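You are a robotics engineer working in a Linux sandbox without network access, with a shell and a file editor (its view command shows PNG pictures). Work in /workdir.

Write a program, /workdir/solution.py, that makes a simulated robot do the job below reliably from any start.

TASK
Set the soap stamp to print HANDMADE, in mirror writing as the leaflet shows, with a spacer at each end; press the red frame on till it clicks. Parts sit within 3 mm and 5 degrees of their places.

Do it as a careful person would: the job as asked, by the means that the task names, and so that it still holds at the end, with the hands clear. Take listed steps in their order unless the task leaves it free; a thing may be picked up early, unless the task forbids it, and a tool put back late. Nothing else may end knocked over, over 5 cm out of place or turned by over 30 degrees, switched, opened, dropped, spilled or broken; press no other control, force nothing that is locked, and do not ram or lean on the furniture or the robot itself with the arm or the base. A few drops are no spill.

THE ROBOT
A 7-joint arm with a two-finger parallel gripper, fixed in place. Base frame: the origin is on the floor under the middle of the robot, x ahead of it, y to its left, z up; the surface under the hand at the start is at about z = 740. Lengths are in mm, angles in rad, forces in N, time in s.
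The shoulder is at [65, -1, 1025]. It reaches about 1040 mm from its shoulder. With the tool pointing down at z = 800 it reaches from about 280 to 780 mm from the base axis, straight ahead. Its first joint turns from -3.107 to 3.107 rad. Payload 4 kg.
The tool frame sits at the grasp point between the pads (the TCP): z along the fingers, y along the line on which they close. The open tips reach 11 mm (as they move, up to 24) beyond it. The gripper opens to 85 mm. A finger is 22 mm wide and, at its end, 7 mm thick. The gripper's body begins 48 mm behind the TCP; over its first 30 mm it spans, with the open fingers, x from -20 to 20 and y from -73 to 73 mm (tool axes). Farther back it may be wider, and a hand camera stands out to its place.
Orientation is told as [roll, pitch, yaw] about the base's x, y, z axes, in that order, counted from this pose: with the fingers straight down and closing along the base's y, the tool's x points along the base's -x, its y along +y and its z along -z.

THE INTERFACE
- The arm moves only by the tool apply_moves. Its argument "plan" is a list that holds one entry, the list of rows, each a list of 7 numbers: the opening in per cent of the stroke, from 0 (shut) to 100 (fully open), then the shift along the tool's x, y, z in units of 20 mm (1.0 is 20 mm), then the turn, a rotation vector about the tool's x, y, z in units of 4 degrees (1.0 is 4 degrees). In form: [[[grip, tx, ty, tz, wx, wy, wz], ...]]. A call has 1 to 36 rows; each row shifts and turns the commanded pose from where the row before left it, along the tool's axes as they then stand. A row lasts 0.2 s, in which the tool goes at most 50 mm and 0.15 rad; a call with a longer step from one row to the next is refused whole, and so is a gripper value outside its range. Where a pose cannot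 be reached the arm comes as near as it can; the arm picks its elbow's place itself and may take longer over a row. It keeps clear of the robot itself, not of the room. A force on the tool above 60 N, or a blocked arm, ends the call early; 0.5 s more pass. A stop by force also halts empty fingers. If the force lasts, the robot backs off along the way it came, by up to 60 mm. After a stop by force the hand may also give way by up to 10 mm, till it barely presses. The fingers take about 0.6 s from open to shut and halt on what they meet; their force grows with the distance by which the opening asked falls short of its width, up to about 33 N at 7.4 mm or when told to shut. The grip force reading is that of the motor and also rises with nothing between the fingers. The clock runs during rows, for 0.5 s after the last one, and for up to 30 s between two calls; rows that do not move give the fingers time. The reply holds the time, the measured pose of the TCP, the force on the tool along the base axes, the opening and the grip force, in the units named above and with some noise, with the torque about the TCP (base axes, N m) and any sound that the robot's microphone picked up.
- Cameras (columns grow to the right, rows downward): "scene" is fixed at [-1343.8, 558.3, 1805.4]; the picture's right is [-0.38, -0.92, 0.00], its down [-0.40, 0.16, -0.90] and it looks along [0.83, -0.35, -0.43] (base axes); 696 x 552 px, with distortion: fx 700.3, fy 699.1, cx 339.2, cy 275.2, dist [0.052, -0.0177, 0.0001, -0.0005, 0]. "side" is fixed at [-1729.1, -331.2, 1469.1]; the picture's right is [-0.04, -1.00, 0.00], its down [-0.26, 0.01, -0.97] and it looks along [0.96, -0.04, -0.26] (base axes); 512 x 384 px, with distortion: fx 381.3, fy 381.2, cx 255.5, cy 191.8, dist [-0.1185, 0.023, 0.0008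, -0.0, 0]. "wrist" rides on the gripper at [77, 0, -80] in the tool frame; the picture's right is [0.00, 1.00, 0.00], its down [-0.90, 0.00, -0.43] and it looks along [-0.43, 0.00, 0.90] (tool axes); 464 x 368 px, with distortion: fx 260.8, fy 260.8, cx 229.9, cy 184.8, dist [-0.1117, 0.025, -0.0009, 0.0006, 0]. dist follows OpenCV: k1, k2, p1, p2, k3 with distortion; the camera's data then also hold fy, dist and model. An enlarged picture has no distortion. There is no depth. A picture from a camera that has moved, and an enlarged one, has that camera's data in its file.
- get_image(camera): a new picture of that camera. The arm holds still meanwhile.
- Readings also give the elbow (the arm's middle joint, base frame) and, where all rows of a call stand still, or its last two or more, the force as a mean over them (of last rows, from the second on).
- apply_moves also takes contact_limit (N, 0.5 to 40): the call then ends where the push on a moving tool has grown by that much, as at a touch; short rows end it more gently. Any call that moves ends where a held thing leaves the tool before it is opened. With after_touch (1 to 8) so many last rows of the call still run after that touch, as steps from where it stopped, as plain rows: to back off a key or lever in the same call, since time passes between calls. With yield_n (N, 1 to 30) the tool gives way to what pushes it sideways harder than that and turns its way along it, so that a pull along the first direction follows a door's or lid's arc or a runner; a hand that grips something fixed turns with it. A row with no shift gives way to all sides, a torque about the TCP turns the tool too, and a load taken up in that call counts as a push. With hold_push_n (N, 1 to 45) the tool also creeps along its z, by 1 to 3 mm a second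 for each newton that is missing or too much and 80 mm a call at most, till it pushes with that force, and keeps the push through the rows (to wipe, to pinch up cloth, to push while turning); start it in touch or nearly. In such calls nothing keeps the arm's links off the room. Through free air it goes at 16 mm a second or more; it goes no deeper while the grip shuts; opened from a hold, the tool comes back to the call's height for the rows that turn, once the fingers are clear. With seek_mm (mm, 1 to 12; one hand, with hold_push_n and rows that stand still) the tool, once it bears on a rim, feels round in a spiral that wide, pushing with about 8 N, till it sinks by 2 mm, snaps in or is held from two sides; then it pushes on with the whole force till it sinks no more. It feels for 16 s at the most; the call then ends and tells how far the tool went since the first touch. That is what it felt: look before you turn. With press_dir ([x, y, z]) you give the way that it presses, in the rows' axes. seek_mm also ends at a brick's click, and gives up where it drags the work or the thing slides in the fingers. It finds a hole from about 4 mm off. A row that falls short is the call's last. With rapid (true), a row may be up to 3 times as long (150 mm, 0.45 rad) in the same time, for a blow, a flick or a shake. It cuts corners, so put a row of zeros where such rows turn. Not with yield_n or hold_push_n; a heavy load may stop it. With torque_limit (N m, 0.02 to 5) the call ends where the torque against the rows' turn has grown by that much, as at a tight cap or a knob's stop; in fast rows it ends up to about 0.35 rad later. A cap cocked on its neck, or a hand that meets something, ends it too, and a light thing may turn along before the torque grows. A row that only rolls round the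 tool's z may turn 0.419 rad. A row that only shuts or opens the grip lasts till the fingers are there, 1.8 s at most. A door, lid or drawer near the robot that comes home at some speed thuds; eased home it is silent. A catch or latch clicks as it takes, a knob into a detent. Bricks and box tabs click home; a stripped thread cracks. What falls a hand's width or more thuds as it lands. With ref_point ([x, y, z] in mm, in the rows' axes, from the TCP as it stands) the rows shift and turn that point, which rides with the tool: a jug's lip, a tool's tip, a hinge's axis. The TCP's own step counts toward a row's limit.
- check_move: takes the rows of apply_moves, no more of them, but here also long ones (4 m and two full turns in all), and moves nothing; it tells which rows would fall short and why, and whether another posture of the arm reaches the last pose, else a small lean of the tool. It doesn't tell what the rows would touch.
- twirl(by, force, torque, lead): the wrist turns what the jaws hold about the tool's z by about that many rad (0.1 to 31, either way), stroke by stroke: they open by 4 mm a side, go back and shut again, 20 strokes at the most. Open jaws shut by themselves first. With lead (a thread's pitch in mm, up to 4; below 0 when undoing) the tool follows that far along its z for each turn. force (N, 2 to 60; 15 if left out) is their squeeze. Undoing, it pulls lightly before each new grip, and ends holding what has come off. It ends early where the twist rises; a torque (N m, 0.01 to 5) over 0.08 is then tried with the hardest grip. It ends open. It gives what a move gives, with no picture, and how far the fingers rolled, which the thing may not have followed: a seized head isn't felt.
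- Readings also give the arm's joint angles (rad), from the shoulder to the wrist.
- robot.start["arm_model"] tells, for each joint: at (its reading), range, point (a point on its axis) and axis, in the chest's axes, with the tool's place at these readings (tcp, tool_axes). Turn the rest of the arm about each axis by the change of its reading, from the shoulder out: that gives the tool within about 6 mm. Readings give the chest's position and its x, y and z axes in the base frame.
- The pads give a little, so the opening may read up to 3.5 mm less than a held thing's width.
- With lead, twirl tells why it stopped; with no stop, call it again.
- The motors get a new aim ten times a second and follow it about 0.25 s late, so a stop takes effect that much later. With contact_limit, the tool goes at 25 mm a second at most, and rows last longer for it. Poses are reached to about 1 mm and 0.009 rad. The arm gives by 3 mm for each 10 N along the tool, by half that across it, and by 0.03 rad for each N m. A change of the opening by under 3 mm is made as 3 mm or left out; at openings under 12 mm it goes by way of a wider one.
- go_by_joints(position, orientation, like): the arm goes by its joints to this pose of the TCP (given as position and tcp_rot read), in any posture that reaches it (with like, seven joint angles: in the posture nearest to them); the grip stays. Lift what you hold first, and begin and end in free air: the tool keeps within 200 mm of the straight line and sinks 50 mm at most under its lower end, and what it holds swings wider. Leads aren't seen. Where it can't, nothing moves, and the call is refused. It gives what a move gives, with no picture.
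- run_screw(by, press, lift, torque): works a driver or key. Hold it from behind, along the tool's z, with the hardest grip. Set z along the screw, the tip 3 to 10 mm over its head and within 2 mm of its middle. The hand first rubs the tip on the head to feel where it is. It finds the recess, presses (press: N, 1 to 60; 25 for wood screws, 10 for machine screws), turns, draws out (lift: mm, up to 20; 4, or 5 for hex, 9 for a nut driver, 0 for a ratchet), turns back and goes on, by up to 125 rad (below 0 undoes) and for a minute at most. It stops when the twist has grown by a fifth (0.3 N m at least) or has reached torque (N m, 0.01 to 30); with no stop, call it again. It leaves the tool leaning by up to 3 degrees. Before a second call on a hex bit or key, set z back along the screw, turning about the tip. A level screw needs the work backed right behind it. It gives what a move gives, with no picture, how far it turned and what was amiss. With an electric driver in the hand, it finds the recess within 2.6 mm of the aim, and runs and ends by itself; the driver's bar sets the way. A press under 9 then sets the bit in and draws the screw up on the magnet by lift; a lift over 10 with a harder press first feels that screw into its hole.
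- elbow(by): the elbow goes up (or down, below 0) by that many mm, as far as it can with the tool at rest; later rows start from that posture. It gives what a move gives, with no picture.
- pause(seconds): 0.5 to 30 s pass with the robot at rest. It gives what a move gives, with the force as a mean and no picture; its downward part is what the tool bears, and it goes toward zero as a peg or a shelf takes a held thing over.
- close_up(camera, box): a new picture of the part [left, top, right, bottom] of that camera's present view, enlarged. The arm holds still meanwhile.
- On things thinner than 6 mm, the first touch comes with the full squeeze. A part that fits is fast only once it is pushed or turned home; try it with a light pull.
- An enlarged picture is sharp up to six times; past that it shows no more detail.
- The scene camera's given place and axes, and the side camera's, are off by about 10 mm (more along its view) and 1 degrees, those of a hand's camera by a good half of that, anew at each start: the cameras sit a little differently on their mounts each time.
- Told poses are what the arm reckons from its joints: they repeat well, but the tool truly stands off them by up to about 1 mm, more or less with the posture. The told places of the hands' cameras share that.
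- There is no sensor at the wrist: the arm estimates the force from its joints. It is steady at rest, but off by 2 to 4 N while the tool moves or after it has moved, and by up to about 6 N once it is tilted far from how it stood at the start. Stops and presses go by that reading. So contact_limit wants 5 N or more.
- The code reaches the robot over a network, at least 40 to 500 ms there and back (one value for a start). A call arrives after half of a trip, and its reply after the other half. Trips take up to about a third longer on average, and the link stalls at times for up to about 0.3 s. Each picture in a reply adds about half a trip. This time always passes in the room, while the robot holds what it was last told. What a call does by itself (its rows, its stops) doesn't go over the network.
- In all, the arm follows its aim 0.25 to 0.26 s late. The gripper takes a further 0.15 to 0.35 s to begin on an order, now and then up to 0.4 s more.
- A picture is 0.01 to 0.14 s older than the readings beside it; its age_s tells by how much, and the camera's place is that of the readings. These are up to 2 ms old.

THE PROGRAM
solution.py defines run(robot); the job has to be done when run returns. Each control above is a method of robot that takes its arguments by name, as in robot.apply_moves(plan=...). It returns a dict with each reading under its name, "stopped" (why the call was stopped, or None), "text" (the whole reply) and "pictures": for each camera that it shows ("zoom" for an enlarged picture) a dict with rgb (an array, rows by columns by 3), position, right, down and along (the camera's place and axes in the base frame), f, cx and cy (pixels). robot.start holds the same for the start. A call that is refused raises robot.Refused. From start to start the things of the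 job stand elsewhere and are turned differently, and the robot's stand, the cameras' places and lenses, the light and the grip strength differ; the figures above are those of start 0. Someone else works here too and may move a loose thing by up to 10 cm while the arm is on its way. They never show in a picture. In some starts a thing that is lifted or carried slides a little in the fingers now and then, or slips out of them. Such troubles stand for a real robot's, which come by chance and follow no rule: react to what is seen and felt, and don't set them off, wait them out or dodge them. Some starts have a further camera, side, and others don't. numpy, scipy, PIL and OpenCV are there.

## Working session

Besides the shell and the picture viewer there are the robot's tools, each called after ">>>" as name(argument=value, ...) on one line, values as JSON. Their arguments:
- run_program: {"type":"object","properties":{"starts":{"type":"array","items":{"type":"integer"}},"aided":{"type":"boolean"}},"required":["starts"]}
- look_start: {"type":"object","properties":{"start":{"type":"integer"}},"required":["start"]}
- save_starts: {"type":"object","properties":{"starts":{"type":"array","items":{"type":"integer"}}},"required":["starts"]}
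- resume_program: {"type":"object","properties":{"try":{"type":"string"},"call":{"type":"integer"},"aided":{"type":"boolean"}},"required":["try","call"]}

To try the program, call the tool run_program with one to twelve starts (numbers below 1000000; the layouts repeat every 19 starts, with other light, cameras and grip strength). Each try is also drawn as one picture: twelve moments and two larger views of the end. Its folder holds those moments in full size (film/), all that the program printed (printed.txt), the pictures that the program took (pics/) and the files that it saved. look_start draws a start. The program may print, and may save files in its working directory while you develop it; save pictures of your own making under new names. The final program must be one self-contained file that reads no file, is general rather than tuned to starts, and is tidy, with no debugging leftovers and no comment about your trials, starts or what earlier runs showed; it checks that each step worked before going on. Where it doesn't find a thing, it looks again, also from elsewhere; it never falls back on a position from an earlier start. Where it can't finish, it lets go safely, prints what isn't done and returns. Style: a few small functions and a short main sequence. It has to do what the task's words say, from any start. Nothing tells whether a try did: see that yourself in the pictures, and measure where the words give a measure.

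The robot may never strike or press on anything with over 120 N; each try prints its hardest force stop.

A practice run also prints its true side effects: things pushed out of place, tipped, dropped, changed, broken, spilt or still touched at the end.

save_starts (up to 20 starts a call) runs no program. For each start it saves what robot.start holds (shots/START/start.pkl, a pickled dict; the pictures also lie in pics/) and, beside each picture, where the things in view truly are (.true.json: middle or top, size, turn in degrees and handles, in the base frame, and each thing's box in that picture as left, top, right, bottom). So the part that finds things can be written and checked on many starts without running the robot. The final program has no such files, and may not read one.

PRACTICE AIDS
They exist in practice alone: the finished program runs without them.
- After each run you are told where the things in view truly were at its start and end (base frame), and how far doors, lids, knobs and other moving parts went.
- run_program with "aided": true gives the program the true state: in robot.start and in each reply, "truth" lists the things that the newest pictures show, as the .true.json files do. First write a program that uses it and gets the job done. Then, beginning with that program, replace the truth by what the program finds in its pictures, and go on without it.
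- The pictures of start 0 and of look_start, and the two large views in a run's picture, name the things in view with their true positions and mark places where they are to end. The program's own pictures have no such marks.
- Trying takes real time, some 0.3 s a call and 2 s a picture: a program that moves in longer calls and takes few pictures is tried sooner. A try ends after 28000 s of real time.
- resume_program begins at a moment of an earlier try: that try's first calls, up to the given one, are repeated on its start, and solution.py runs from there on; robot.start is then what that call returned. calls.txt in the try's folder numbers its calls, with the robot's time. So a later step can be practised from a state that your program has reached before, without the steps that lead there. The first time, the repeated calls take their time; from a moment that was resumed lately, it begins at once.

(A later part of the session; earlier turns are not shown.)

View /workdir/runs/028_start69/film.png

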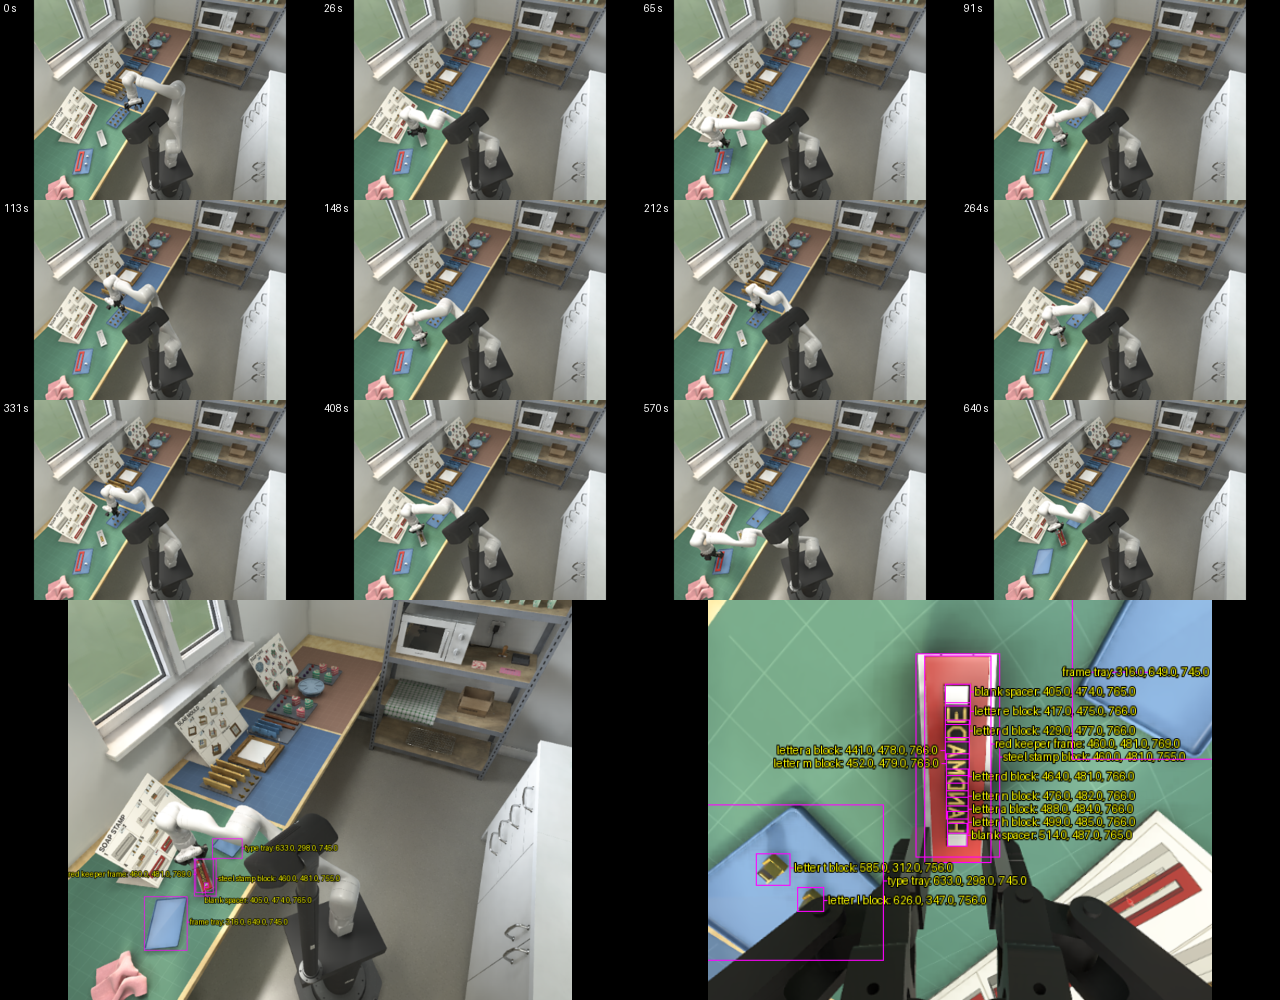

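```bash
cd /workdir; ls; cat build.sh; wc -l src/*; cat src/g_job.py
```

```text
__pycache__
b1.py
b2.py
b3.py
build.sh
col.py
e1.py
ed.py
exp.py
fk.py
fk2.py
lib0.py
m1.py
m2.py
m3.py
m4.py
meas.py
mont.py
mounts.pkl
o1.py
o2.py
o3.py
o4.py
off.py
ov.py
p1.py
p10.py
p11.py
p2.py
p3.py
p4.py
p5.py
p6.py
p7.py
p8.py
p9.py
pics
q1.py
q2.py
q3.py
res.py
rev.pkl
runs
shots
sm.sh
soak.py
soak.sh
solution.py
src
src_v1
src_v2
src_v3
st.py
start0
t1.py
v
x.py
x1.npy
#!/bin/sh
cd /workdir
if [ "$1" = final ]; then cat src/[a-y]_*.py > solution.py; else cat src/[a-z]_*.py > solution.py; fi
python3 -m py_compile solution.py && wc -l solution.py
  112 src/a_geom.py
   74 src/b_shapes.py
  144 src/c_view.py
  102 src/d_find.py
  163 src/e_hand.py
  236 src/f_look.py
  360 src/g_job.py
   72 src/z_debug.py
 1263 total
# ---------------------------------------------------------------- handling

BLOCK_GRIP = shift(6, 0, 36.5) @ FLIP  # the pads end at the face that goes against the row
FRAME_GRIP = shift(0, 0, 25.5) @ FLIP
BODY_POINTS = fill(BODY, 1)


def grip_for(name):
    """The tool's pose on a part that stands flat, and the part's width between the pads."""
    return (FRAME_GRIP, 40) if name == "frame" else (BLOCK_GRIP, 15)


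def hull_of(*openings):
    """Points of the gripper that have to stay clear of other things; its tips may just touch."""
    return np.concatenate([fill(finger_boxes(opening) + [[-2, -1, 0], [2, 1, -1]], 5) for opening in openings])


def has_room(bench, name, pose):
    grip, width = grip_for(name)
    return not within(carry(pose @ grip, hull_of(width, width + 11)), bench.solids(pose)).any()


def take(hand, bench, tool, held, least):
    """Grips a part and lifts it high enough to pass over the row."""
    bench.misses += 1
    if not hand.land(hand.within_reach(tool), 0):
        raise Mishap("something is in the fingers' way")
    hand.grip(held, least)
    if not hand.go(shift(z=8) @ hand.aim, step=4, touch=12):
        hand.let_go()
        raise Mishap("a part does not come up")
    bench.misses = 0
    hand.rise_to(bench.stamp[2, 3] + 22 + max(held[2, 3], 25))


def put_down(hand, tool):
    """Carries the held part to where the tool has this pose, and lets go of it there."""
    hand.travel(shift(z=max(hand.aim[2, 3] - tool[2, 3], 20)) @ tool)
    landed = hand.land(hand.within_reach(tool), 1.5)
    hand.let_go()
    if not landed:
        raise Mishap("something is in the way of a part")


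def withdraw(hand, bench):
    """Puts back what the hand still holds, and lifts it clear of everything."""
    if hand.held is not None:
        hand.rise_to(bench.stamp[2, 3] + 60)
        put_down(hand, hand.origin)
    hand.rise_to(bench.stamp[2, 3] + 120)
    if hand.twisted:
        hand.unwind()


def pick(hand, bench, name, pose):
    """Takes a close look at a part that stands flat, and lifts it."""
    (grip, width), views = grip_for(name), []
    hand.opening = width + 11
    for offset in (shift(35, 0, 85), shift(0, 0, 38)):
        hand.travel(pose @ offset @ grip)
        views.append(hand.look(middle(pose), 190 if name == "frame" else 50))
        seen, score = settle(views, name, pose, 7, 8, LEVEL if len(views) > 1 else FLAT)
        if score < 0.45 or (len(views) > 1 and apart(seen, pose) > 4):
            raise Mishap(f"the {name} is not where it was")
        pose = seen
    if name in GLYPH_STROKES and read_glyph(views[0], pose, 2)[0] != name:
        raise Mishap(f"the {name} is not where it was")
    take(hand, bench, pose @ grip, inv(grip), width - 2.5)


def look_in_hand(hand, name, level=None):
    """Measures how the part sits in the fingers.

    One picture hardly tells how far off a block is, so unless it stands on a known level it is
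    taken to have slid along the fingers only.
    """
    part, shape = hand.pose @ hand.held, SHAPES[name]
    view = hand.look(carry(part, (-35, 0, 5)), 110) if name == "frame" else hand.look(middle(part), 40)
    if level is None:
        slack, step = ((5, 0.5, 6, 0, 3, 0.5), 2) if name == "frame" else ((0, 0.5, 9, 0, 0.5, 0), 6)
        poses = [view.tool @ shift(z=20) @ turn(y=pitch) @ shift(z=-20) @ hand.held for pitch in span(18, step)]
    else:
        slack, poses = (5, 0.5, 0, 0, 0, 0), [shift(z=level - part[2, 3]) @ part]
    pose, _ = rank([view], shape, poses, grid(slack[:3], 0.5) @ view.tool[:3, :3].T, blur=0.25)[0]
    pose = refine([view], shape, pose, slack)
    if agreement(view, shape, pose) < 0.35:
        raise Mishap(f"the {name} sits badly in the fingers")
    hand.held = inv(view.tool) @ pose


def lower_onto(hand, bench, name, place, press):
    """Lowers the held part onto a place given in the stamp's axes.  Tells whether it got there."""
    over = bench.stamp @ shift(*place[:2], 21)
    hand.rise_to((over @ inv(hand.held))[2, 3])
    hand.travel(over @ inv(hand.held))
    look_in_hand(hand, name)
    hand.go(over @ shift(z=-3) @ inv(hand.held))
    return hand.land(bench.stamp @ shift(*place) @ inv(hand.held), press)


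# ---------------------------------------------------------------- putting right what was dropped

def release_lean(held):
    """The tool's lean that stands a held block up, or else lays it flat, and how good that is."""
    leans = np.arange(-28, 51)
    up = np.c_[np.sin(np.radians(leans)), 0 * leans, -np.cos(np.radians(leans))] @ held[:3, :3]
    merits = np.where(up[:, 2] > 0.9, 0.7 + up[:, 2], abs(up[:, :2]).max(1))
    return leans[merits.argmax()], merits.max()


def grip_merit(held):
    """Rates a grip on a block by how much pad bears on it, short of the very tips, and how well it can be put down."""
    x, y, z = carry(held, BODY_POINTS).T
    near, between = (abs(x) < 12.5) & (z < TIP + 1), (abs(x) < 10.5) & (z < TIP - 2.5)
    area = min((between & (side > side[near].max(initial=0) - 0.4)).sum() for side in (y, -y))
    lean, merit = release_lean(held)
    block, tips = (carry(turn(y=lean), points)[:, 2].max() for points in (np.c_[x, y, z], rectangle(22, 22, TIP)))
    return min(area / 55, 1) + merit if area > 7 and block > tips + 0.5 else 0


def closing_lines(pose):
    """Ways for the fingers to close on a block, with a cost: on its faces, or level on the edges of a tilted one."""
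    axes = [*pose[:3, :3].T, *-pose[:3, :3].T]
    on_faces = [(axis, 0.5 * abs(axis[2])) for axis in axes if abs(axis[2]) < 0.72]
    return on_faces + [(axis * (1, 1, 0) / np.hypot(*axis[:2]), 1) for axis in axes if 0.2 < abs(axis[2]) < 0.9]


def block_grips(hand, bench, pose, leans):
    """Tool poses and openings for a block that lies anyhow, best first."""
    points, solids, grips = carry(pose, np.r_[BODY_POINTS, rectangle(9, 12, GLYPH_TOP)]), bench.solids(pose), []
    for across, cost in closing_lines(pose):
        extent = (points - middle(pose)) @ across
        base, opening = shift(*middle(pose) + across * (extent.min() + extent.max()) / 2), np.ptp(extent) + 8
        base[:3, :3] = Rotation.align_vectors([across, (0, 0, -1)], [(0, 1, 0), (0, 0, 1)], (1e6, 1))[0].as_matrix()
        outward = abs(np.cos(np.radians(yaw_of(base @ FLIP) - hand.bearing(base))))
        hull = hull_of(max(opening - 13, 12), opening)
        for lean, aside, depth in product([lean for lean in leans if lean * outward < 26], span(12, 2), span(12, 1)):
            tool = base @ turn(y=lean) @ shift(aside, 0, depth - TIP)
            merit, room = grip_merit(inv(tool) @ pose), carry(tool, hull)
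            if merit and room[:, 2].min() > points[:, 2].min() + 1 and not within(room, solids).any():
                grips.append((cost + 0.004 * lean + 0.005 * (abs(aside) + depth + opening) - merit, tool, opening))
    return [grip[1:] for grip in sorted(grips, key=lambda grip: grip[0])]


def free_place(hand, bench):
    """A bare place on the mat between the robot and the stamp."""
    near = above(hand, bench.stamp[:3, 3], bench.table, 0) @ shift(x=-110)
    hand.opening = 85
    return bare_spot(hand.look_from(above(hand, near[:3, 3], bench.table + 50) @ OVERHEAD), near)


def approach(hand, tool):
    """Brings the fingers before a grip at any lean.  The hand turns first, since leaning it could flip the wrist."""
    before = tool @ shift(z=-35)
    hand.travel(shift(*before[:3, 3] + (0, 0, 70)) @ turn(z=yaw_of(tool @ FLIP)) @ FLIP)
    hand.travel(shift(z=70) @ before)
    hand.travel(before)


def sunk(bench, pose):
    """Whether a block lies flat in the slot, where only the corners of leaning fingers reach it."""
    along, aside, height = carry(inv(bench.stamp), middle(pose))
    return abs(along) < 55 and abs(aside) < 5 and height < -2.6


def make_room(hand, bench, pose):
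    """Drags a sunk block to where the fingers can dip in on both sides, shortening the row first if need be."""
    if bench.count > 4:
        bench.count, bench.pictures = bench.count - 1, bench.pictures[:bench.count]
        stand_up(hand, bench, bench.stamp @ shift(PLACES[bench.count], 0, -SLOT_DEPTH))
        return
    along = carry(inv(bench.stamp), middle(pose))[0]
    way = 30 - along
    tool, hand.opening = bench.stamp @ shift(along + 3 * np.sign(way), 0, 1.8 + TIP) @ FLIP, 0
    approach(hand, tool)
    if hand.land(tool, 2):
        hand.go(shift(*way * bench.stamp[:3, 0]) @ hand.aim, step=2)
    withdraw(hand, bench)


def stand_up(hand, bench, pose):
    """Brings a block that lies badly or is hemmed in to a bare place, and stands it up there."""
    place = free_place(hand, bench)
    for _ in range(5):
        leans = (25,) if sunk(bench, pose) else (0, 25, 52) if apart(pose, place) < 40 else (0, 25)
        grips = block_grips(hand, bench, pose, leans)
        if not grips and sunk(bench, pose):
            return make_room(hand, bench, pose)
        if not grips:
            raise Mishap("a block lies where it cannot be gripped")
        tool, hand.opening = grips[8 * bench.misses % len(grips)]
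        approach(hand, tool)
        held = inv(tool) @ pose
        take(hand, bench, tool, held, 9)
        yaw = -180 if abs(held[1, 2]) > 0.7 else -90 if wrap(yaw_of(tool @ FLIP) - hand.bearing(tool)) < 0 else -270
        part = above(hand, place[:3, 3], 0, yaw) @ FLIP @ turn(y=release_lean(held)[0]) @ held
        points = carry(part, BODY_POINTS)
        part = shift(*place[:2, 3] - middle(part)[:2], bench.table - points[:, 2].min()) @ part
        put_down(hand, part @ inv(held))
        known = len(bench.loose)
        withdraw(hand, bench)
        close = hand.look_from(above(hand, place[:3, 3], bench.table + 110, -180) @ FLIP, middle(part), 70)
        identify(hand, bench, close, shift(*middle(part)))
        if len(bench.loose) == known:
            raise Mishap("a block is not where it was put")
        if bench.loose[-1][0] != "block":
            return
        pose = bench.loose.pop()[1]
    raise Stuck("a dropped block cannot be stood up")


def lay_flat(hand, bench, pose, home):
    """Takes the frame by one rail, the upper one first, as squarely as the arm can reach it, and lays it down."""
    roll, side = np.degrees(np.arcsin(pose[2, 1])), np.copysign(1, pose[2, 1]) * (-1) ** bench.misses
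    rail, hand.opening = pose @ shift(0, 14.25 * side, 5), 19
    for limit in range(35, -1, -5):
        skew = np.clip(roll, -limit, limit) - roll
        tool = rail @ turn(x=skew) @ shift(z=TIP - 3 - abs(skew) / 20) @ FLIP
        if hand.stretch(tool) < hand.REACH - 5:
            break
    approach(hand, tool)
    held = inv(tool) @ rail @ turn(x=skew) @ inv(rail) @ pose  # the pads turn it square
    take(hand, bench, tool, held, 8)
    hand.rise_to(bench.stamp[2, 3] + 60)
    put_down(hand, home @ inv(held))
    withdraw(hand, bench)


def tidy_up(hand, bench):
    """Looks what lies where after a mishap with a block."""
    withdraw(hand, bench)
    if not (bench.full and "frame" in bench.homes):
        review(hand, bench)
        view = hand.look_from(above(hand, bench.trouble[:3, 3], bench.stamp[2, 3]) @ OVERHEAD)
        bench.loose = [(name, pose) for name, pose in bench.loose if name == "block" or apart(pose, bench.trouble) > 70
                       or settle([hand.look(middle(pose), 45)], name, pose, 2, 4, FLAT)[1] > 0.55]
        survey(hand, bench, view, bench.trouble)
    bench.trouble = None


# ---------------------------------------------------------------- the job

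def insert(hand, bench, name):
    """Lowers the held block into the slot clear of the row, slides it home and lets go."""
    along, last = PLACES[bench.count], bench.count == len(ROW) - 1
    entry, home = (along - 0.3, along + 0.4) if last else (along + 4, along - 2.5)
    for aside in (0, 0.5, -0.5, 1, -1):
        measure_stamp(hand, bench, [shift(min(entry, -5), 0, 22) @ BLOCK_GRIP], BODY)
        if last and lower_onto(hand, bench, name, (along + 4, 19, 0), 4):  # little room is left: gauge it on the rim
            look_in_hand(hand, name, bench.stamp[2, 3])
        if lower_onto(hand, bench, name, (entry, aside, -SLOT_DEPTH), 4):
            eased = shift(z=hand.pose[2, 3] + 0.8 - hand.aim[2, 3]) @ hand.aim
            hand.send([eased] * 2)
            hand.go(shift(*bench.stamp[:3, :3] @ (home - entry, -aside, 0)) @ eased, step=1, touch=10)
            hand.let_go()
            bench.count += 1
            return
        hand.rise_to(bench.stamp[2, 3] + 22 + hand.held[2, 3])
    raise Mishap(f"the {name} does not go into the slot")


def set_block(hand, bench):
    """Sets the next block of the row, unless one has to be stood up first."""
    name, pose = find_block(hand, bench, ROW[bench.count] if bench.count < len(ROW) else "block")
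    if name == "block" or not has_room(bench, name, pose):
        stand_up(hand, bench, pose)
    else:
        pick(hand, bench, name, pose)
        insert(hand, bench, name)
    review(hand, bench)


def restore_spares(hand, bench):
    """Puts letters that are not needed back where they first stood, if they have been knocked away."""
    for name, pose in [entry for entry in bench.loose if entry[0] not in ROW]:
        home = bench.homes[name]
        if apart(pose, home) > 30 or abs(wrap(yaw_of(pose) - yaw_of(home))) > 20:
            bench.loose = [entry for entry in bench.loose if entry[0] != name]
            pick(hand, bench, name, pose)
            hand.travel(shift(z=45) @ home @ BLOCK_GRIP)
            look_in_hand(hand, name)
            put_down(hand, home @ inv(hand.held))
            withdraw(hand, bench)
            bench.note(name, home)


def press(hand, bench, along):
    """Presses on the frame's rails with the fingertips, harder by stages, till it snaps home."""
    tool, hand.opening = bench.stamp @ shift(along, 0, 10.7 + TIP) @ FLIP, 23
    hand.travel(shift(z=20) @ tool)
    if hand.land(tool, 0):
        while not (hand.snapped or hand.reading["stopped"]) and hand.aim[2, 3] > tool[2, 3] - 30:
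            hand.send([shift(z=-depth) @ hand.aim for depth in (1.5, 3)])
            if hand.reading["wrist_force"][2] > 42:
                break
    hand.rise_to(tool[2, 3] + 20)


def fetch_frame(hand, bench):
    """Picks up the frame.  Tells whether it did, or whether something had to be put right first."""
    pose, again = find_frame(hand, bench), "frame" in bench.homes
    home = facing(hand, "frame", bench.homes.setdefault("frame", pose))
    low = pose[2, 3] < bench.table + 8
    if tilt_of(pose) > 15 or (low and not has_room(bench, "frame", pose)) or bench.misses % 4 > 1:
        lay_flat(hand, bench, pose, home)
        return False
    if low and again:
        review(hand, bench)
    if bench.full:
        pick(hand, bench, "frame", pose)
        hand.origin = hand.origin if low else home @ FRAME_GRIP
    return bench.full


def fit_frame(hand, bench):
    """Sets the held frame over the type and presses it till it clicks."""
    hand.snapped = False
    for aside in (0, 0.6, -0.6):
        measure_stamp(hand, bench, [shift(6, y, 24) @ FRAME_GRIP for y in (16, -16)], FRAME_BOXES)
        if lower_onto(hand, bench, "frame", (0, aside, 1), 2):
            hand.let_go(52)
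            for along in (0, -35, 35):
                if not hand.snapped:
                    press(hand, bench, along)
            break
        hand.rise_to(bench.stamp[2, 3] + 50)
    if not hand.snapped:
        raise Mishap("the frame does not click on")


def do_job(hand, bench):
    hand.unwind()
    calibrate(hand, bench)
    review(hand, bench)
    for _ in range(50):
        try:
            if bench.trouble is not None:
                tidy_up(hand, bench)
            elif not bench.full:
                set_block(hand, bench)
            else:
                restore_spares(hand, bench)
                if fetch_frame(hand, bench):
                    fit_frame(hand, bench)
                    return
        except Mishap as mishap:
            print("Trying again:", mishap)
            bench.trouble = hand.pose
    raise Stuck("too much went wrong")


def run(robot):
    hand, bench = Hand(robot), Bench()
    try:
        do_job(hand, bench)
    except (Stuck, Mishap) as why:
        print(f"Not done: {why}; {bench.count} of {len(ROW)} blocks are set and the frame is not on")
    for _ in range(2):
        with suppress(Mishap):
            withdraw(hand, bench)
```

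```bash
cd /workdir; cat src/b_shapes.py src/f_look.py
```

```text
# ---------------------------------------------------------------- the parts

def rectangle(length, width, z):
    return np.array([[-1, -1, 0], [1, -1, 0], [1, 1, 0], [-1, 1, 0]]) * [length / 2, width / 2, 0] + [0, 0, z]


def loop(corners):
    return list(zip(corners, np.roll(corners, -1, axis=0)))


def box_edges(limits):
    low, high = (rectangle(*2 * limits[1, :2], z) for z in limits[:, 2])
    return loop(low) + loop(high) + list(zip(low, high))


class Shape:
    """A part's edges as points with tangents, its solid boxes, and the colours its edges show in."""

    def __init__(self, edges, step, boxes=(), colours=np.eye(3)):
        points, tangents = [], []
        for a, b in edges:
            length = np.linalg.norm(b - a)
            count = int(round(length / step))
            points += [a + (b - a) * (i + 0.5) / count for i in range(count)]
            tangents += [(b - a) / length] * count
        self.points, self.tangents = np.array(points), np.array(tangents)
        self.boxes, self.colours = boxes, np.float32(colours)


GLYPH_TOP = 24
GLYPH_STROKES = {  # centre lines in half widths and half heights, as read in print
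    "H": [[(-1, -1), (-1, 1)], [(1, -1), (1, 1)], [(-1, 0), (1, 0)]],
    "A": [[(-1, -1), (0, 1), (1, -1)], [(-0.6, -0.3), (0.6, -0.3)]],
    "N": [[(-1, -1), (-1, 1), (1, -1), (1, 1)]],
    "D": [[(-1, -1), (-1, 1), (0.3, 1), (1, 0.5), (1, -0.5), (0.3, -1), (-1, -1)]],
    "M": [[(-1, -1), (-1, 1), (0, -0.38), (1, 1), (1, -1)]],
    "E": [[(1, -1), (-1, -1), (-1, 1), (1, 1)], [(-1, 0), (0.33, 0)]],
    "T": [[(-1, 1), (1, 1)], [(0, 1), (0, -1)]],
    "L": [[(-1, 1), (-1, -1), (1, -1)]],
}


def glyph_picture(letter, yaw, size, scale):
    """The mirrored letter from above, white on black, x along the columns and y along the rows."""
    picture = np.zeros((size, size), np.uint8)
    for stroke in GLYPH_STROKES[letter]:
        line = np.multiply(stroke, (-3.8, 5.25)) @ turn(z=yaw)[:2, :2].T * scale + (size - 1) / 2
        cv2.polylines(picture, [np.int32(np.round(line * 16))], False, 255, round(1.9 * scale), shift=4)
    return picture


def glyph_edges(letter):
    contours, _ = cv2.findContours(glyph_picture(letter, 0, 801, 40), cv2.RETR_LIST, cv2.CHAIN_APPROX_NONE)
    outlines = [(cv2.approxPolyDP(c, 2, True)[:, 0] - 400) / 40 for c in contours]
    return [edge for o in outlines for edge in loop(np.c_[o, np.full(len(o), GLYPH_TOP)])]


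BODY = [box(11.8, 19.8, 0, 9.5), box(11.8, 15, 9.5, 21.5)]
BODY_EDGES = box_edges(BODY[0]) + box_edges(BODY[1])
GLYPH_EDGES = {"spacer": [], **{letter: glyph_edges(letter) for letter in GLYPH_STROKES}}
FACES = {name: Shape(loop(rectangle(11.8, 15, 21.5)) + edges, 0.8) for name, edges in GLYPH_EDGES.items()}
SHAPES = {name: Shape(BODY_EDGES + edges, 1.2, BODY) for name, edges in GLYPH_EDGES.items()}
SHAPES["block"] = SHAPES["spacer"]  # one whose face has not been read
FRAME_BOXES = [*(box(156, 11.5, 0, 9.6) + (0, y, 0) for y in (-14.25, 14.25)),
               *(box(17, 40, 0, 9.6) + (x, 0, 0) for x in (-69.5, 69.5))]
SHAPES["frame"] = Shape(box_edges(box(156, 40, 0, 9.6)) + loop(rectangle(122, 17, 9.6)), 4, FRAME_BOXES)
STAMP_EDGES = loop(rectangle(160, 52, 0))
STAMP_BOXES = [box(160, 52, -STAMP_HEIGHT, -SLOT_DEPTH),
               *(box(160, 15.7, -SLOT_DEPTH - 1, 0) + (0, y, 0) for y in (-18.15, 18.15)),
               *(box(19.4, 52, -SLOT_DEPTH - 1, 0) + (x, 0, 0) for x in (-70.3, 70.3)),
               *(box(6, 6, 0, 7) + (x, 0, 0) for x in (-70, 70))]
SHAPES["stamp"] = Shape(STAMP_EDGES + 2 * STAMP_EDGES[1::2], 4, STAMP_BOXES, [[1, -1, 0]])  # the ends count threefold


# ---------------------------------------------------------------- looking for the parts

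OVERHEAD = shift(32, 0, 160) @ FLIP  # shows all that lies within a hand's length
BLOCK_ATTITUDES = [turn(z=yaw) @ turn(y=tilt) @ turn(z=spin) @ shift(z=-11)
                   for yaw, tilt in product(range(0, 360, 12), range(0, 181, 15))
                   for spin in range(0, 180, 15 if tilt % 180 else 180)]
FRAME_ATTITUDES = [turn(z=yaw) @ turn(y=pitch) @ turn(x=roll) @ shift(z=-5)
                   for yaw, pitch, roll in product(span(8, 2), span(20, 4), span(72, 12))]
SEARCHES = {  # attitudes, size of the view, reach and step of the search, least score
    "block": (BLOCK_ATTITUDES, 60, 9, 1.2, 0.62),
    "frame": (FRAME_ATTITUDES, 200, 15, 2.5, 0.82),
}


class Bench:
    """What is known of the things on the table."""

    def __init__(self):
        self.stamp = shift(400, 400, 740 + STAMP_HEIGHT)
        self.count = 0  # blocks that stand in the row
        self.pictures = []  # the stamp's edges from above, for each count so far
        self.loose = []  # (name, pose) of the other blocks; one that lies badly is just a "block"
        self.homes = {}  # where each part was first seen
        self.trouble = None  # where the hand was at the last mishap, till that is cleared up
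        self.misses = 0  # grips that failed in a row

    @property
    def table(self):
        return self.stamp[2, 3] - STAMP_HEIGHT

    @property
    def full(self):
        """Whether the row is set and checked, with no block left lying badly."""
        return len(self.pictures) > len(ROW) and all(name != "block" for name, _ in self.loose)

    def solids(self, near=None):
        row = [box(11.9, 15, -SLOT_DEPTH, 22 - SLOT_DEPTH) + (along, 0, 0) for along in PLACES[:self.count]]
        solids = [(self.stamp, STAMP_BOXES + row)] + [(pose, BODY) for _, pose in self.loose]
        return [solid for solid in solids if near is None or apart(solid[0], near) < 160]

    def note(self, name, pose):
        if name and all(np.linalg.norm(middle(pose) - middle(other)) > 8 for _, other in self.loose):
            self.loose.append((name, pose))
            self.homes.setdefault(name, pose)


def middle(block):
    return carry(block, (0, 0, 11))


def above(hand, point, height, yaw=-90):
    """A level pose over a point, turned by yaw from the way that the arm reaches out."""
    return shift(*point[:2], height) @ turn(z=hand.bearing(shift(*point)) + yaw)


def facing(hand, name, pose):
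    """A part that looks the same both ways round is taken as it reads from the robot's side."""
    if name in SYMMETRIC and abs(wrap(yaw_of(pose) - hand.bearing(pose) + 100)) > 90:
        return pose @ turn(z=180)
    return pose


def sweep(hand, bench, near):
    """Wide views of the table from one place after another, beginning near a pose."""
    rings = [(540, 260, range(0, 91, 15)), (440, 230, range(0, 106, 21)), (600, 290, range(8, 110, 17))]
    for radius, height, bearings in rings:
        for bearing in sorted(bearings, key=lambda b: abs(b - hand.bearing(near))):
            station = shift(*hand.shoulder[:2], bench.table + height) @ turn(z=bearing) @ shift(x=radius)
            hand.opening = 85
            yield hand.look_from(station @ turn(z=-90) @ FLIP)


def locate(hand, bench, name, first, place):
    """The pose of a block or the frame that lies anyhow where a close view shows a place, or None."""
    attitudes, size, reach, step, least = SEARCHES[name]
    stations = [above(hand, place[:3, 3], bench.table + 110, yaw) @ FLIP for yaw in (-270, -90, -20)]
    views = [first] + [hand.look_from(station, place[:3, 3], size) for station in stations]
    solids = [] if name == "frame" else bench.solids(place)  # a falling frame may have shifted the stamp
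    pose, score = triangulate(views, SHAPES[name], [place @ a for a in attitudes], reach, step, solids)
    return pose if score > least else None


def identify(hand, bench, first, place):
    """Notes the block at a place, by its name if it stands upright off the stamp."""
    pose = locate(hand, bench, "block", first, place)
    if pose is None:
        return
    upright = tilt_of(pose) < 6 and pose[2, 3] < bench.table + 7
    name, flat = read_block(hand.look(middle(pose), 50), shift(*pose[:3, 3]), 2) if upright else (None, None)
    bench.note(name or "block", flat if name else pose)


def survey(hand, bench, view, around=None):
    """Notes the blocks that stand upright below a wide view, or else all that lie anyhow around a place."""
    view.erase(bench.solids())
    strays = []
    for _ in range(25):
        place, score = best_spot(view, bench.table + (20 if around is None else 13), (13, 13), 10)
        if score < (0.68 if around is None else 0.5):
            break
        view.erase([(place, [box(20, 20, -12, 4)])])
        below = apart(place, shift(*view.eye)) < 0.65 * (view.eye[2] - bench.table)
        if around is None and below and view.shows(carry(place, rectangle(26, 26, 0))).all():
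            bench.note(*read_block(hand.look(place[:3, 3], 70), place @ shift(z=TRAY_FLOOR - 20), 9))
        elif around is not None and apart(place, around) < 100:
            strays.append((hand.look(place[:3, 3], 70), place))
    for close, place in strays:
        identify(hand, bench, close, place)


def find_block(hand, bench, name):
    """Takes a block of this name off the list, or else one that lies badly; searches the table if need be."""
    near = bench.homes.get(name, bench.stamp)
    views = ((view, thorough) for thorough in (False, True) for view in sweep(hand, bench, near))
    while not (choices := [(known != "block", apart(pose, bench.stamp), i)
                           for i, (known, pose) in enumerate(bench.loose) if known in (name, "block")]):
        view, thorough = next(views, (None, None))
        if view is None:
            raise Stuck(f"no loose {name} was found")
        survey(hand, bench, view, hand.pose if thorough else None)
    known, pose = bench.loose.pop(min(choices)[2])
    return known, facing(hand, known, pose)


def find_stamp(hand, bench):
    for view in sweep(hand, bench, bench.stamp):
        place, score = best_spot(view, bench.stamp[2, 3], (160, 52), 5)
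        if score > 0.6 and view.shows(carry(place, rectangle(160, 52, 0))).all():
            pose, score = settle([hand.look(place[:3, 3], 200)], "stamp", place, 6, 4, (3, 3, 0, 0, 0, 3))
            if score > 0.3:
                return facing(hand, "stamp", pose)
    raise Stuck("the stamp was not found")


def find_frame(hand, bench):
    for view in sweep(hand, bench, bench.homes.get("frame", bench.stamp)):
        view.erase(bench.solids())
        place, score = best_spot(view, bench.table + 14, (156, 40), 5, red=True)
        if score > 0.4 and view.shows(carry(place, rectangle(156, 40, 0))).all():
            pose = locate(hand, bench, "frame", hand.look(place[:3, 3], 200), place)
            if pose is not None:
                return facing(hand, "frame", pose)
    raise Stuck("the frame was not found")


def feel_height(hand, bench):
    """Touches the stamp's top, whose height pictures tell less well.  Tells whether it was where they showed it."""
    tool, hand.opening = bench.stamp @ shift(z=TIP) @ FLIP, 26
    hand.travel(shift(z=25) @ tool)
    landed = hand.land(tool, 6)
    error = hand.pose[2, 3] - tool[2, 3]
    bench.stamp, hand.mount = shift(z=error) @ bench.stamp, shift(z=-error) @ hand.mount
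    hand.rise_to(tool[2, 3] + 100)
    return landed and abs(error) < 5


def calibrate(hand, bench):
    """Finds the stamp, and from views of it all round, where the camera truly sits on the hand."""
    stations = [(-60, 190, -70, 0), (-60, 70, 0, 0), (-90, 130, 0, 20), (-90, 130, 0, -20), (-150, 70, 0, 0),
                (-240, 70, 0, 0), (-240, 190, -70, 0), (-270, 150, 70, 0), (-90, 150, 70, 0)]
    shape = SHAPES["stamp"]
    for _ in range(4):
        stamp, views = find_stamp(hand, bench), []
        for yaw, height, aside, pitch in stations:
            station = above(hand, stamp[:3, 3], stamp[2, 3], yaw) @ turn(y=pitch) @ shift(aside, 0, height) @ FLIP
            views.append(hand.look_from(station, stamp[:3, 3], 200))
        guesses = [rank([view], shape, [stamp @ turn(z=t) for t in span(4, 2)], grid(48, 2), 2)[0][0] for view in views]
        stamp = refine(views, shape, stamp, (20, 20, 2, 0, 0, 10), (8, 4, 2, 1, 0.8), (8, 8, 8, 2, 2, 2), guesses)
        if min(agreement(view, shape, stamp) for view in views) > 0.5:
            hand.mount, bench.stamp = views[0].mount, stamp
            if feel_height(hand, bench):
                return
    raise Stuck("the camera could not be calibrated on the stamp")


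def measure_stamp(hand, bench, lookouts, boxes=()):
    """Measures the stamp anew, past the boxes of a held part, and searches for it if it has been moved."""
    focus, size = ((-35, 0, 0), 130) if boxes else ((0, 0, 0), 210)
    for _ in range(5):
        before, views = bench.stamp, []
        for lookout in lookouts:
            views.append(hand.look_from(before @ lookout, carry(before, focus), size))
            views[-1].screens += [(hand.pose @ hand.held, [limits + [[-2], [2]]]) for limits in boxes]
        pose, score = settle(views, "stamp", before, 3, 2, (2, 2, 0, 0, 0, 1))
        if score < 0.6 and boxes:
            raise Mishap("the stamp has been moved")
        if score < 0.6:
            pose = find_stamp(hand, bench)
        bench.stamp = pose @ turn(z=180 * (abs(wrap(yaw_of(pose) - yaw_of(before))) > 90))
        if score >= 0.6 and apart(pose, before) < 2:
            return views[0]
    raise Stuck("the stamp could not be measured")


def seated(hand, bench, index):
    """Whether the right block is seen standing the right way round at this place of the row."""
    place, face = bench.stamp @ shift(PLACES[index], 0, -SLOT_DEPTH), FACES[ROW[index]]
    view = hand.look(carry(place, (0, 0, 22)), 45)
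    poses = [place @ turn(z=t) for t in (-2, 0, 2)]
    return rank([view], face, poses, grid((2.1, 0.9, 0), 0.3) @ place[:3, :3].T)[0][1] > 0.62


def count_row(hand, bench):
    """How many blocks still stand in the row.  Its end is checked, and all of it once it is full."""
    if bench.count == len(ROW):
        return next((k for k in range(bench.count) if not seated(hand, bench, k)), bench.count)
    return next((k + 1 for k in reversed(range(bench.count)) if seated(hand, bench, k)), 0)


def find_strays(hand, bench, view):
    """Notes blocks where the stamp's edges differ from when the row was last this long.  Tells if there are any."""
    points, colours, _ = view.plan(bench.stamp @ shift(z=6), 100, 0.5)
    points, edges = points[120:-120], np.hypot(*np.gradient(colours.mean(2)))[120:-120]
    if len(bench.pictures) == bench.count:
        bench.pictures.append(edges)
    pair = edges, bench.pictures[bench.count]
    novelty = np.maximum(*(a - 1.5 * cv2.dilate(b, np.ones((5, 5))) for a, b in (pair, pair[::-1])))
    change, places = cv2.GaussianBlur(np.float32(novelty > 0.012), (0, 0), 14), []
    while change.max() > 0.08 and len(places) < 3:
        row, column = np.unravel_index(change.argmax(), change.shape)
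        places.append(shift(*points[row, column]))
        cv2.circle(change, (int(column), int(row)), 44, 0, -1)
    known = len(bench.loose)
    for close, place in [(hand.look_from(view.tool, place[:3, 3], 70), place) for place in places]:
        identify(hand, bench, close, place)
    return len(bench.loose) > known


def review(hand, bench):
    """Checks the row, and notes any block that lies on the stamp without being part of it."""
    hand.opening, bench.loose = 85, [(name, pose) for name, pose in bench.loose if name != "block"]
    view = measure_stamp(hand, bench, [OVERHEAD])
    standing = count_row(hand, bench)
    if not find_strays(hand, bench, view) and standing < bench.count:
        bench.count, bench.pictures = standing, bench.pictures[:standing + 1]
        find_strays(hand, bench, view)
```

```bash
cd /workdir; cat src/e_hand.py src/z_debug.py; ls runs | tail -5; ls runs/028_start69; cat sm.sh
```

```text
# ---------------------------------------------------------------- the hand

class Hand:
    """The arm with its gripper and camera."""

    REACH, WRIST = 722, 309.5  # shoulder to wrist at most, wrist to grasp point

    def __init__(self, robot):
        self.robot, self.reading = robot, robot.start
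        joints = robot.start["arm_model"]["point"]
        self.shoulder = np.add(robot.start["chest position"], (*joints[0][:2], joints[1][2]))
        self.aim, self.opening, self.mount = self.pose, 85.0, NOMINAL_MOUNT
        self.held = self.origin = None  # the held part in the tool's axes, and the tool where it took it
        self.snapped = False

    @property
    def pose(self):
        pose = shift(*self.reading["position"])
        pose[:3, :3] = Rotation.from_euler("xyz", self.reading["tcp_rot"]).as_matrix()
        return pose @ FLIP

    @property
    def twisted(self):
        """Whether shoulder or wrist has flipped over, or the elbow has swung out."""
        _, shoulder, swing, _, _, wrist, _ = self.reading["joint angles"]
        return shoulder < -0.2 or wrist < 0 or abs(swing) > 1.5

    def bearing(self, pose):
        x, y = pose[:2, 3] - self.shoulder[:2]
        return np.degrees(np.arctan2(y, x))

    def stretch(self, pose):
        """From the shoulder to the wrist with the tool at this pose."""
        return np.linalg.norm(carry(pose, (0, 0, -self.WRIST)) - self.shoulder)

    def within_reach(self, goal):
        """The goal, leant about the fingertips as little as the arm's length demands."""
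        sideways = abs(np.sin(np.radians(yaw_of(goal @ FLIP) - self.bearing(goal)))) > 0.5
        leans = (turn(x=angle) if sideways else turn(y=angle) for angle in sorted(span(20, 0.5), key=abs))
        poses = (goal @ shift(z=20) @ lean @ shift(z=-20) for lean in leans)
        return next((pose for pose in poses if self.stretch(pose) < self.REACH), goal)

    def path_to(self, goal, step):
        """Poses along the straight line to goal, turning the way round that the last joint allows."""
        yaws = np.array([yaw_of(pose @ FLIP) for pose in (self.aim, goal)])
        bearings = np.array([self.bearing(pose) for pose in (self.aim, goal)])
        now = np.degrees(self.reading["joint angles"][-1]) - 180
        now += wrap(yaws[0] - bearings[0] - now)
        then = now + wrap(yaws[1] - bearings[1] - now)
        then += 360 if then < -368 else -360 if then > 8 else 0
        a, b = (np.r_[pose[:3, 3], six_of(turn(z=-yaw) @ pose @ FLIP)[3:5], yaw]
                for pose, yaw in zip((self.aim, goal), bearings + (now, then)))
        count = int(np.ceil(max(np.linalg.norm(b[:3] - a[:3]) / step, abs(b - a)[3:].sum() / 8, 1)))
        return [shift(*p[:3]) @ turn(z=p[5]) @ turn(*p[3:5]) @ FLIP for p in np.linspace(a, b, count + 1)[1:]]

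    def call(self, control, **arguments):
        try:
            self.reading = control(**arguments)
        except self.robot.Refused as refusal:
            raise Mishap(f"a move was refused: {refusal}") from None

    def send(self, poses, **options):
        """One call that moves the tool through the poses."""
        steps = [six_of(inv(a) @ b) / (20, 20, 20, 4, 4, 4) for a, b in zip([self.aim] + poses, poses)]
        rows = [[self.opening / 0.85, *map(float, step)] for step in steps]
        self.call(self.robot.apply_moves, plan=[rows], **options)
        before, self.aim = self.aim, poses[-1]
        heard = self.reading["text"].partition("heard:")[2]
        self.snapped |= "snap" in heard or "click" in heard
        if self.reading["stopped"]:
            nearest = min([before] + poses, key=lambda pose: np.linalg.norm(six_of(inv(pose) @ self.pose)))
            miss = six_of(inv(nearest) @ self.pose)
            on_line = "row's line" in self.reading["stopped"] and abs(miss[3:]).max() < 1
            self.aim = nearest @ shift(*miss[:3]) if on_line else self.pose
        if self.held is not None and self.reading["width"] < 5:
            self.held = None
            raise Mishap("a part slipped out of the fingers")

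    def go(self, goal, step=None, touch=None):
        """Moves in a straight line, with touch only till it feels that force.  Tells whether it got there."""
        path = self.path_to(goal, step or (40 if self.held is None else 25)) + [goal]
        for first in range(0, len(path), 36):
            self.send(path[first:first + 36], **({"contact_limit": touch} if touch else {}))
            miss = six_of(inv(self.aim) @ self.pose)
            if self.reading["stopped"] or (not touch and abs(miss).max() > 4):
                self.aim = self.aim if self.reading["stopped"] else self.pose
                return False
        if not touch:
            self.aim = self.aim @ nudge(miss * (0.3, 0.3, 0.3, 0.15, 0.15, 0.15))
        return True

    def land(self, goal, press):
        """Feels its way to a goal and pushes on by press mm.  Tells whether nothing stopped it well short."""
        way = goal[:3, 3] - self.aim[:3, 3]
        way /= np.linalg.norm(way)
        if self.go(shift(*-14 * way) @ goal, step=4, touch=7):
            self.go(goal, step=1.2, touch=7)
        if (goal[:3, 3] - self.pose[:3, 3]) @ way > 6.5:
            return False
        self.send([shift(*(press - back) * way) @ goal for back in (3, 1.5, 0, 0)])
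        return True

    def travel(self, goal):
        """Goes to a pose in free air."""
        if not self.go(self.within_reach(goal)):
            raise Mishap("the hand did not get where it should")

    def rise_to(self, height):
        for _ in range(2):
            if height < self.aim[2, 3] or self.go(self.within_reach(shift(z=height - self.aim[2, 3]) @ self.aim), 12):
                return

    def unwind(self):
        """Draws the hand up and in, and takes up a posture with the elbow on top and all joints far from their ends."""
        bearing = min(self.bearing(self.aim), 60)  # farther round, the elbow comes near the robot's mast
        for radius in (380, 330, 280):
            position = carry(shift(*self.shoulder) @ turn(z=bearing), (radius, 0, 50))
            self.go(shift(*position - self.aim[:3, 3]) @ self.aim)
            with suppress(Mishap):
                self.call(self.robot.go_by_joints, position=position.tolist(),
                          orientation=np.radians([0, 0, bearing - 90]).tolist(),
                          like=np.radians([bearing, 10, 0, 90, 0, 80, 90]).tolist())
                self.aim = self.pose
                if not self.twisted:
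                    return

    def grip(self, held, least):
        """Shuts the fingers on a part that is at least that wide."""
        opening, self.opening = self.opening, 0
        self.send([self.aim] * 3)
        if self.reading["width"] < least:
            self.let_go(opening)
            raise Mishap("the fingers missed a part")
        self.held, self.origin = held, self.pose

    def let_go(self, opening=None):
        """Opens the fingers and draws them back."""
        self.held, self.opening = None, opening or self.reading["width"] + 7.5
        self.send([self.aim] * 3)
        self.go(self.within_reach(self.aim @ shift(z=-32)), step=8)

    def look(self, point=None, size=None):
        """A view of everything, or one enlarged to show size mm around a point."""
        frame = self.robot.start["pictures"]["wrist"]
        whole = np.array(frame["rgb"].shape[1::-1])
        middle, half = whole / 2, whole / 2
        if point is not None:
            local = carry(inv(self.pose @ self.mount), point)
            ray = local[:2] / max(local[2], 1)
            half = half * np.clip(size * frame["f"] / max(local[2], 1) / whole[1], 1 / 6, 1)
            middle = np.clip(ray * frame["f"] + (frame["cx"], frame["cy"]), half, whole - half)
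        corners = [int(round(c)) for c in (*(middle - half), *(middle + half))]
        picture = self.robot.close_up(camera="wrist", box=corners)["pictures"]["zoom"]
        axes = np.transpose([picture["right"], picture["down"], picture["along"]])
        tool = self.pose
        tool[:3, :3] = Rotation.from_matrix(axes @ NOMINAL_MOUNT[:3, :3].T).as_matrix()
        return View(picture, tool, self.reading["width"], self.mount)

    def look_from(self, station, point=None, size=None):
        self.go(self.within_reach(station))
        return self.look(point, size)




# ================= DEBUG =================
import pickle as _pk, time as _tm, traceback as _tb
np.set_printoptions(precision=2, suppress=True, linewidth=250)
_LOG = open("dbg.txt", "w"); _REC = []; _N = [0]; _H = []; _T0 = _tm.time(); _S = {}
def note(*a):
    print(f"[{_N[0]}]", *a, file=_LOG, flush=True)
def _s(x):
    if isinstance(x, np.ndarray) and x.shape == (4, 4): return str(six_of(x))
    if isinstance(x, (tuple, list)): return "(" + " ".join(_s(y) for y in x) + ")" if len(x) < 5 else "<%d>" % len(x)
    if isinstance(x, (float, np.floating)): return "%.2f" % x
    if isinstance(x, View): return "v%d" % x.id
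    if isinstance(x, (Hand, Bench, Shape)): return ""
    return str(x)
def _state():
    if "bench" in _S: _REC.append(("state", _N[0], _pk.loads(_pk.dumps({k: v for k, v in vars(_S["bench"]).items() if k != "pictures"})), {k: v for k, v in vars(_S["hand"]).items() if k not in ("robot", "reading")}))
def _wrap(name):
    f = globals()[name]
    def g(*a, **k):
        if name == "do_job": _S.update(hand=a[0], bench=a[1])
        if name in _ENTER: note(">", name, *map(_s, a), "real %.0f" % (_tm.time() - _T0)); _state()
        if name == "triangulate": _REC.append(("tri", [v.id for v in a[0]], a[2][0] @ inv((FRAME_ATTITUDES if a[4] > 2 else BLOCK_ATTITUDES)[0]), a[3], a[4], a[5]))
        try: r = f(*a, **k)
        except Mishap as e:
            if not hasattr(e, "told"): e.told = 1; note("MISHAP", name, e, six_of(_S["hand"].pose)[:3])
            raise
        if name not in _ENTER and name != "look_in_hand": note("<", name, *map(_s, a[:3]), "=", _s(r))
        if name == "settle": _REC.append(("fit", a[0][-1].id, a[1], r[0], r[1], a[0][-1].mount))
        if name == "triangulate" and r[0] is not None:
            for v in a[0]: _REC.append(("fit", v.id, "frame" if a[4] > 2 else "block", r[0], r[1], v.mount))
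            note("TRI", [v.id for v in a[0]], middle(r[0]), "tilt %.0f score %.2f" % (tilt_of(r[0]), r[1]))
        if name == "look_in_hand":
            v = _H[-1]; h = a[0].held; _REC.append(("fit", v.id, a[1], v.tool @ h, agreement(v, SHAPES[a[1]], v.tool @ h), v.mount))
            note("HELD", a[1], "level" if len(a) > 2 else "", six_of(grip_for(a[1])[0] @ h), "%.2f" % _REC[-1][4], "at", six_of(inv(_S["bench"].stamp) @ v.tool @ h)[:3])
        if name == "seated":
            v = _H[-1]; pl = a[1].stamp @ shift(PLACES[a[2]], 0, -SLOT_DEPTH); p, sc = rank([v], FACES[ROW[a[2]]], [pl @ turn(z=t) for t in (-2, 0, 2)], grid((2.1, 0.9, 0), 0.3) @ pl[:3, :3].T)[0]
            note("SEAT", ROW[a[2]], six_of(inv(pl) @ p)[[0, 1, 5]], "%.2f" % sc, r); _REC.append(("fit", v.id, ROW[a[2]], p, sc, v.mount))
        if name == "identify": note("LOOSE", " ".join(n for n, _ in a[1].loose))
        if name == "feel_height": note("FELT", [r for r in _REC if r[0] == "move"][-2][5][2, 3] - TIP, "seen", [r for r in _REC if r[0] == "move"][-2][3][-1][2, 3] + 6 - TIP)
        if name == "calibrate": note("MOUNT", six_of(inv(NOMINAL_MOUNT) @ a[0].mount), _s(a[1].stamp))
        return r
    globals()[name] = g
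_ENTER = "fetch_frame make_room do_job set_block pick insert tidy_up stand_up lay_flat fit_frame press review take put_down".split()
for _n in _ENTER + "find_strays calibrate feel_height find_stamp find_frame find_block identify read_block settle triangulate look_in_hand lower_onto seated free_place best_spot".split(): _wrap(_n)
_send, _vinit = Hand.send, View.__init__
def _send2(self, poses, **o):
    before = self.aim
    try: _send(self, poses, **o)
    finally:
        _N[0] += 1; r = self.reading
        extra = [l for l in r["text"].split("\n") if l.split(":")[0] not in ("time", "position", "tcp_rot", "wrist_force", "wrist_torque", "width", "gripper_force", "joint angles", "elbow", "chest position", "chest axes", "joints allow a turn about the tool's z of", "mean force")]
        note("  move", len(poses), o.get("contact_limit", ""), np.array(r["position"]), "miss", six_of(inv(poses[-1]) @ self.pose), "F", r["wrist_force"], "w", r["width"], "t", r["time"], "q", np.degrees(r["joint angles"][2:]).round().astype(int), *(["EXTRA", [e[:60] for e in extra]] if extra else []))
        _REC.append(("move", _N[0], before, poses, o, self.pose, {k: v for k, v in r.items() if k not in ("pictures",)}))
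def _vinit2(self, picture, tool, width, mount):
    _vinit(self, picture, tool, width, mount); _N[0] += 1; self.id = _N[0]; _H[:] = [self]
    _REC.append(("view", self.id, picture, tool, width, mount))
Hand.send, View.__init__ = _send2, _vinit2
_run = run
class _Spy:
    def __init__(self, robot): self._r = robot
    def __getattr__(self, n): return getattr(self._r, n)
    def close_up(self, **k):
        r = self._r.close_up(**k); _REC.append(("truth", _N[0] + 1, r.get("truth"))); return r
def run(robot):
    try:
        _run(_Spy(robot))
    except Exception:
        note(_tb.format_exc()); print(_tb.format_exc()[-600:])
    finally:
        if "bench" in _S: _REC.append(("pictures", 0, _S["bench"].pictures))
        note("END real %.0f" % (_tm.time() - _T0)); _pk.dump(_REC, open("rec.pkl", "wb"))
028_start58
028_start60
028_start69
028_start77
028_start81
calls.txt
dbg.txt
film
film.png
pics
printed.txt
rec.pkl
solution.py
#!/bin/sh
# short summary of a run folder
for d in "$@"; do echo "== $d"; grep -a "${G:-MOUNT\|FELT\|HELD\|SEAT\|EXTRA\|MISHAP\|TRI\|LOOSE\|Traceback\|Error\|NOTE\|END\|> stand_up\|> lay_flat}" runs/$d/dbg.txt | sed "s/miss \[[^]]*\]//; s/ q \[.*EXTRA/ EXTRA/; s/  */ /g" | cut -c1-${W:-150}; done
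```

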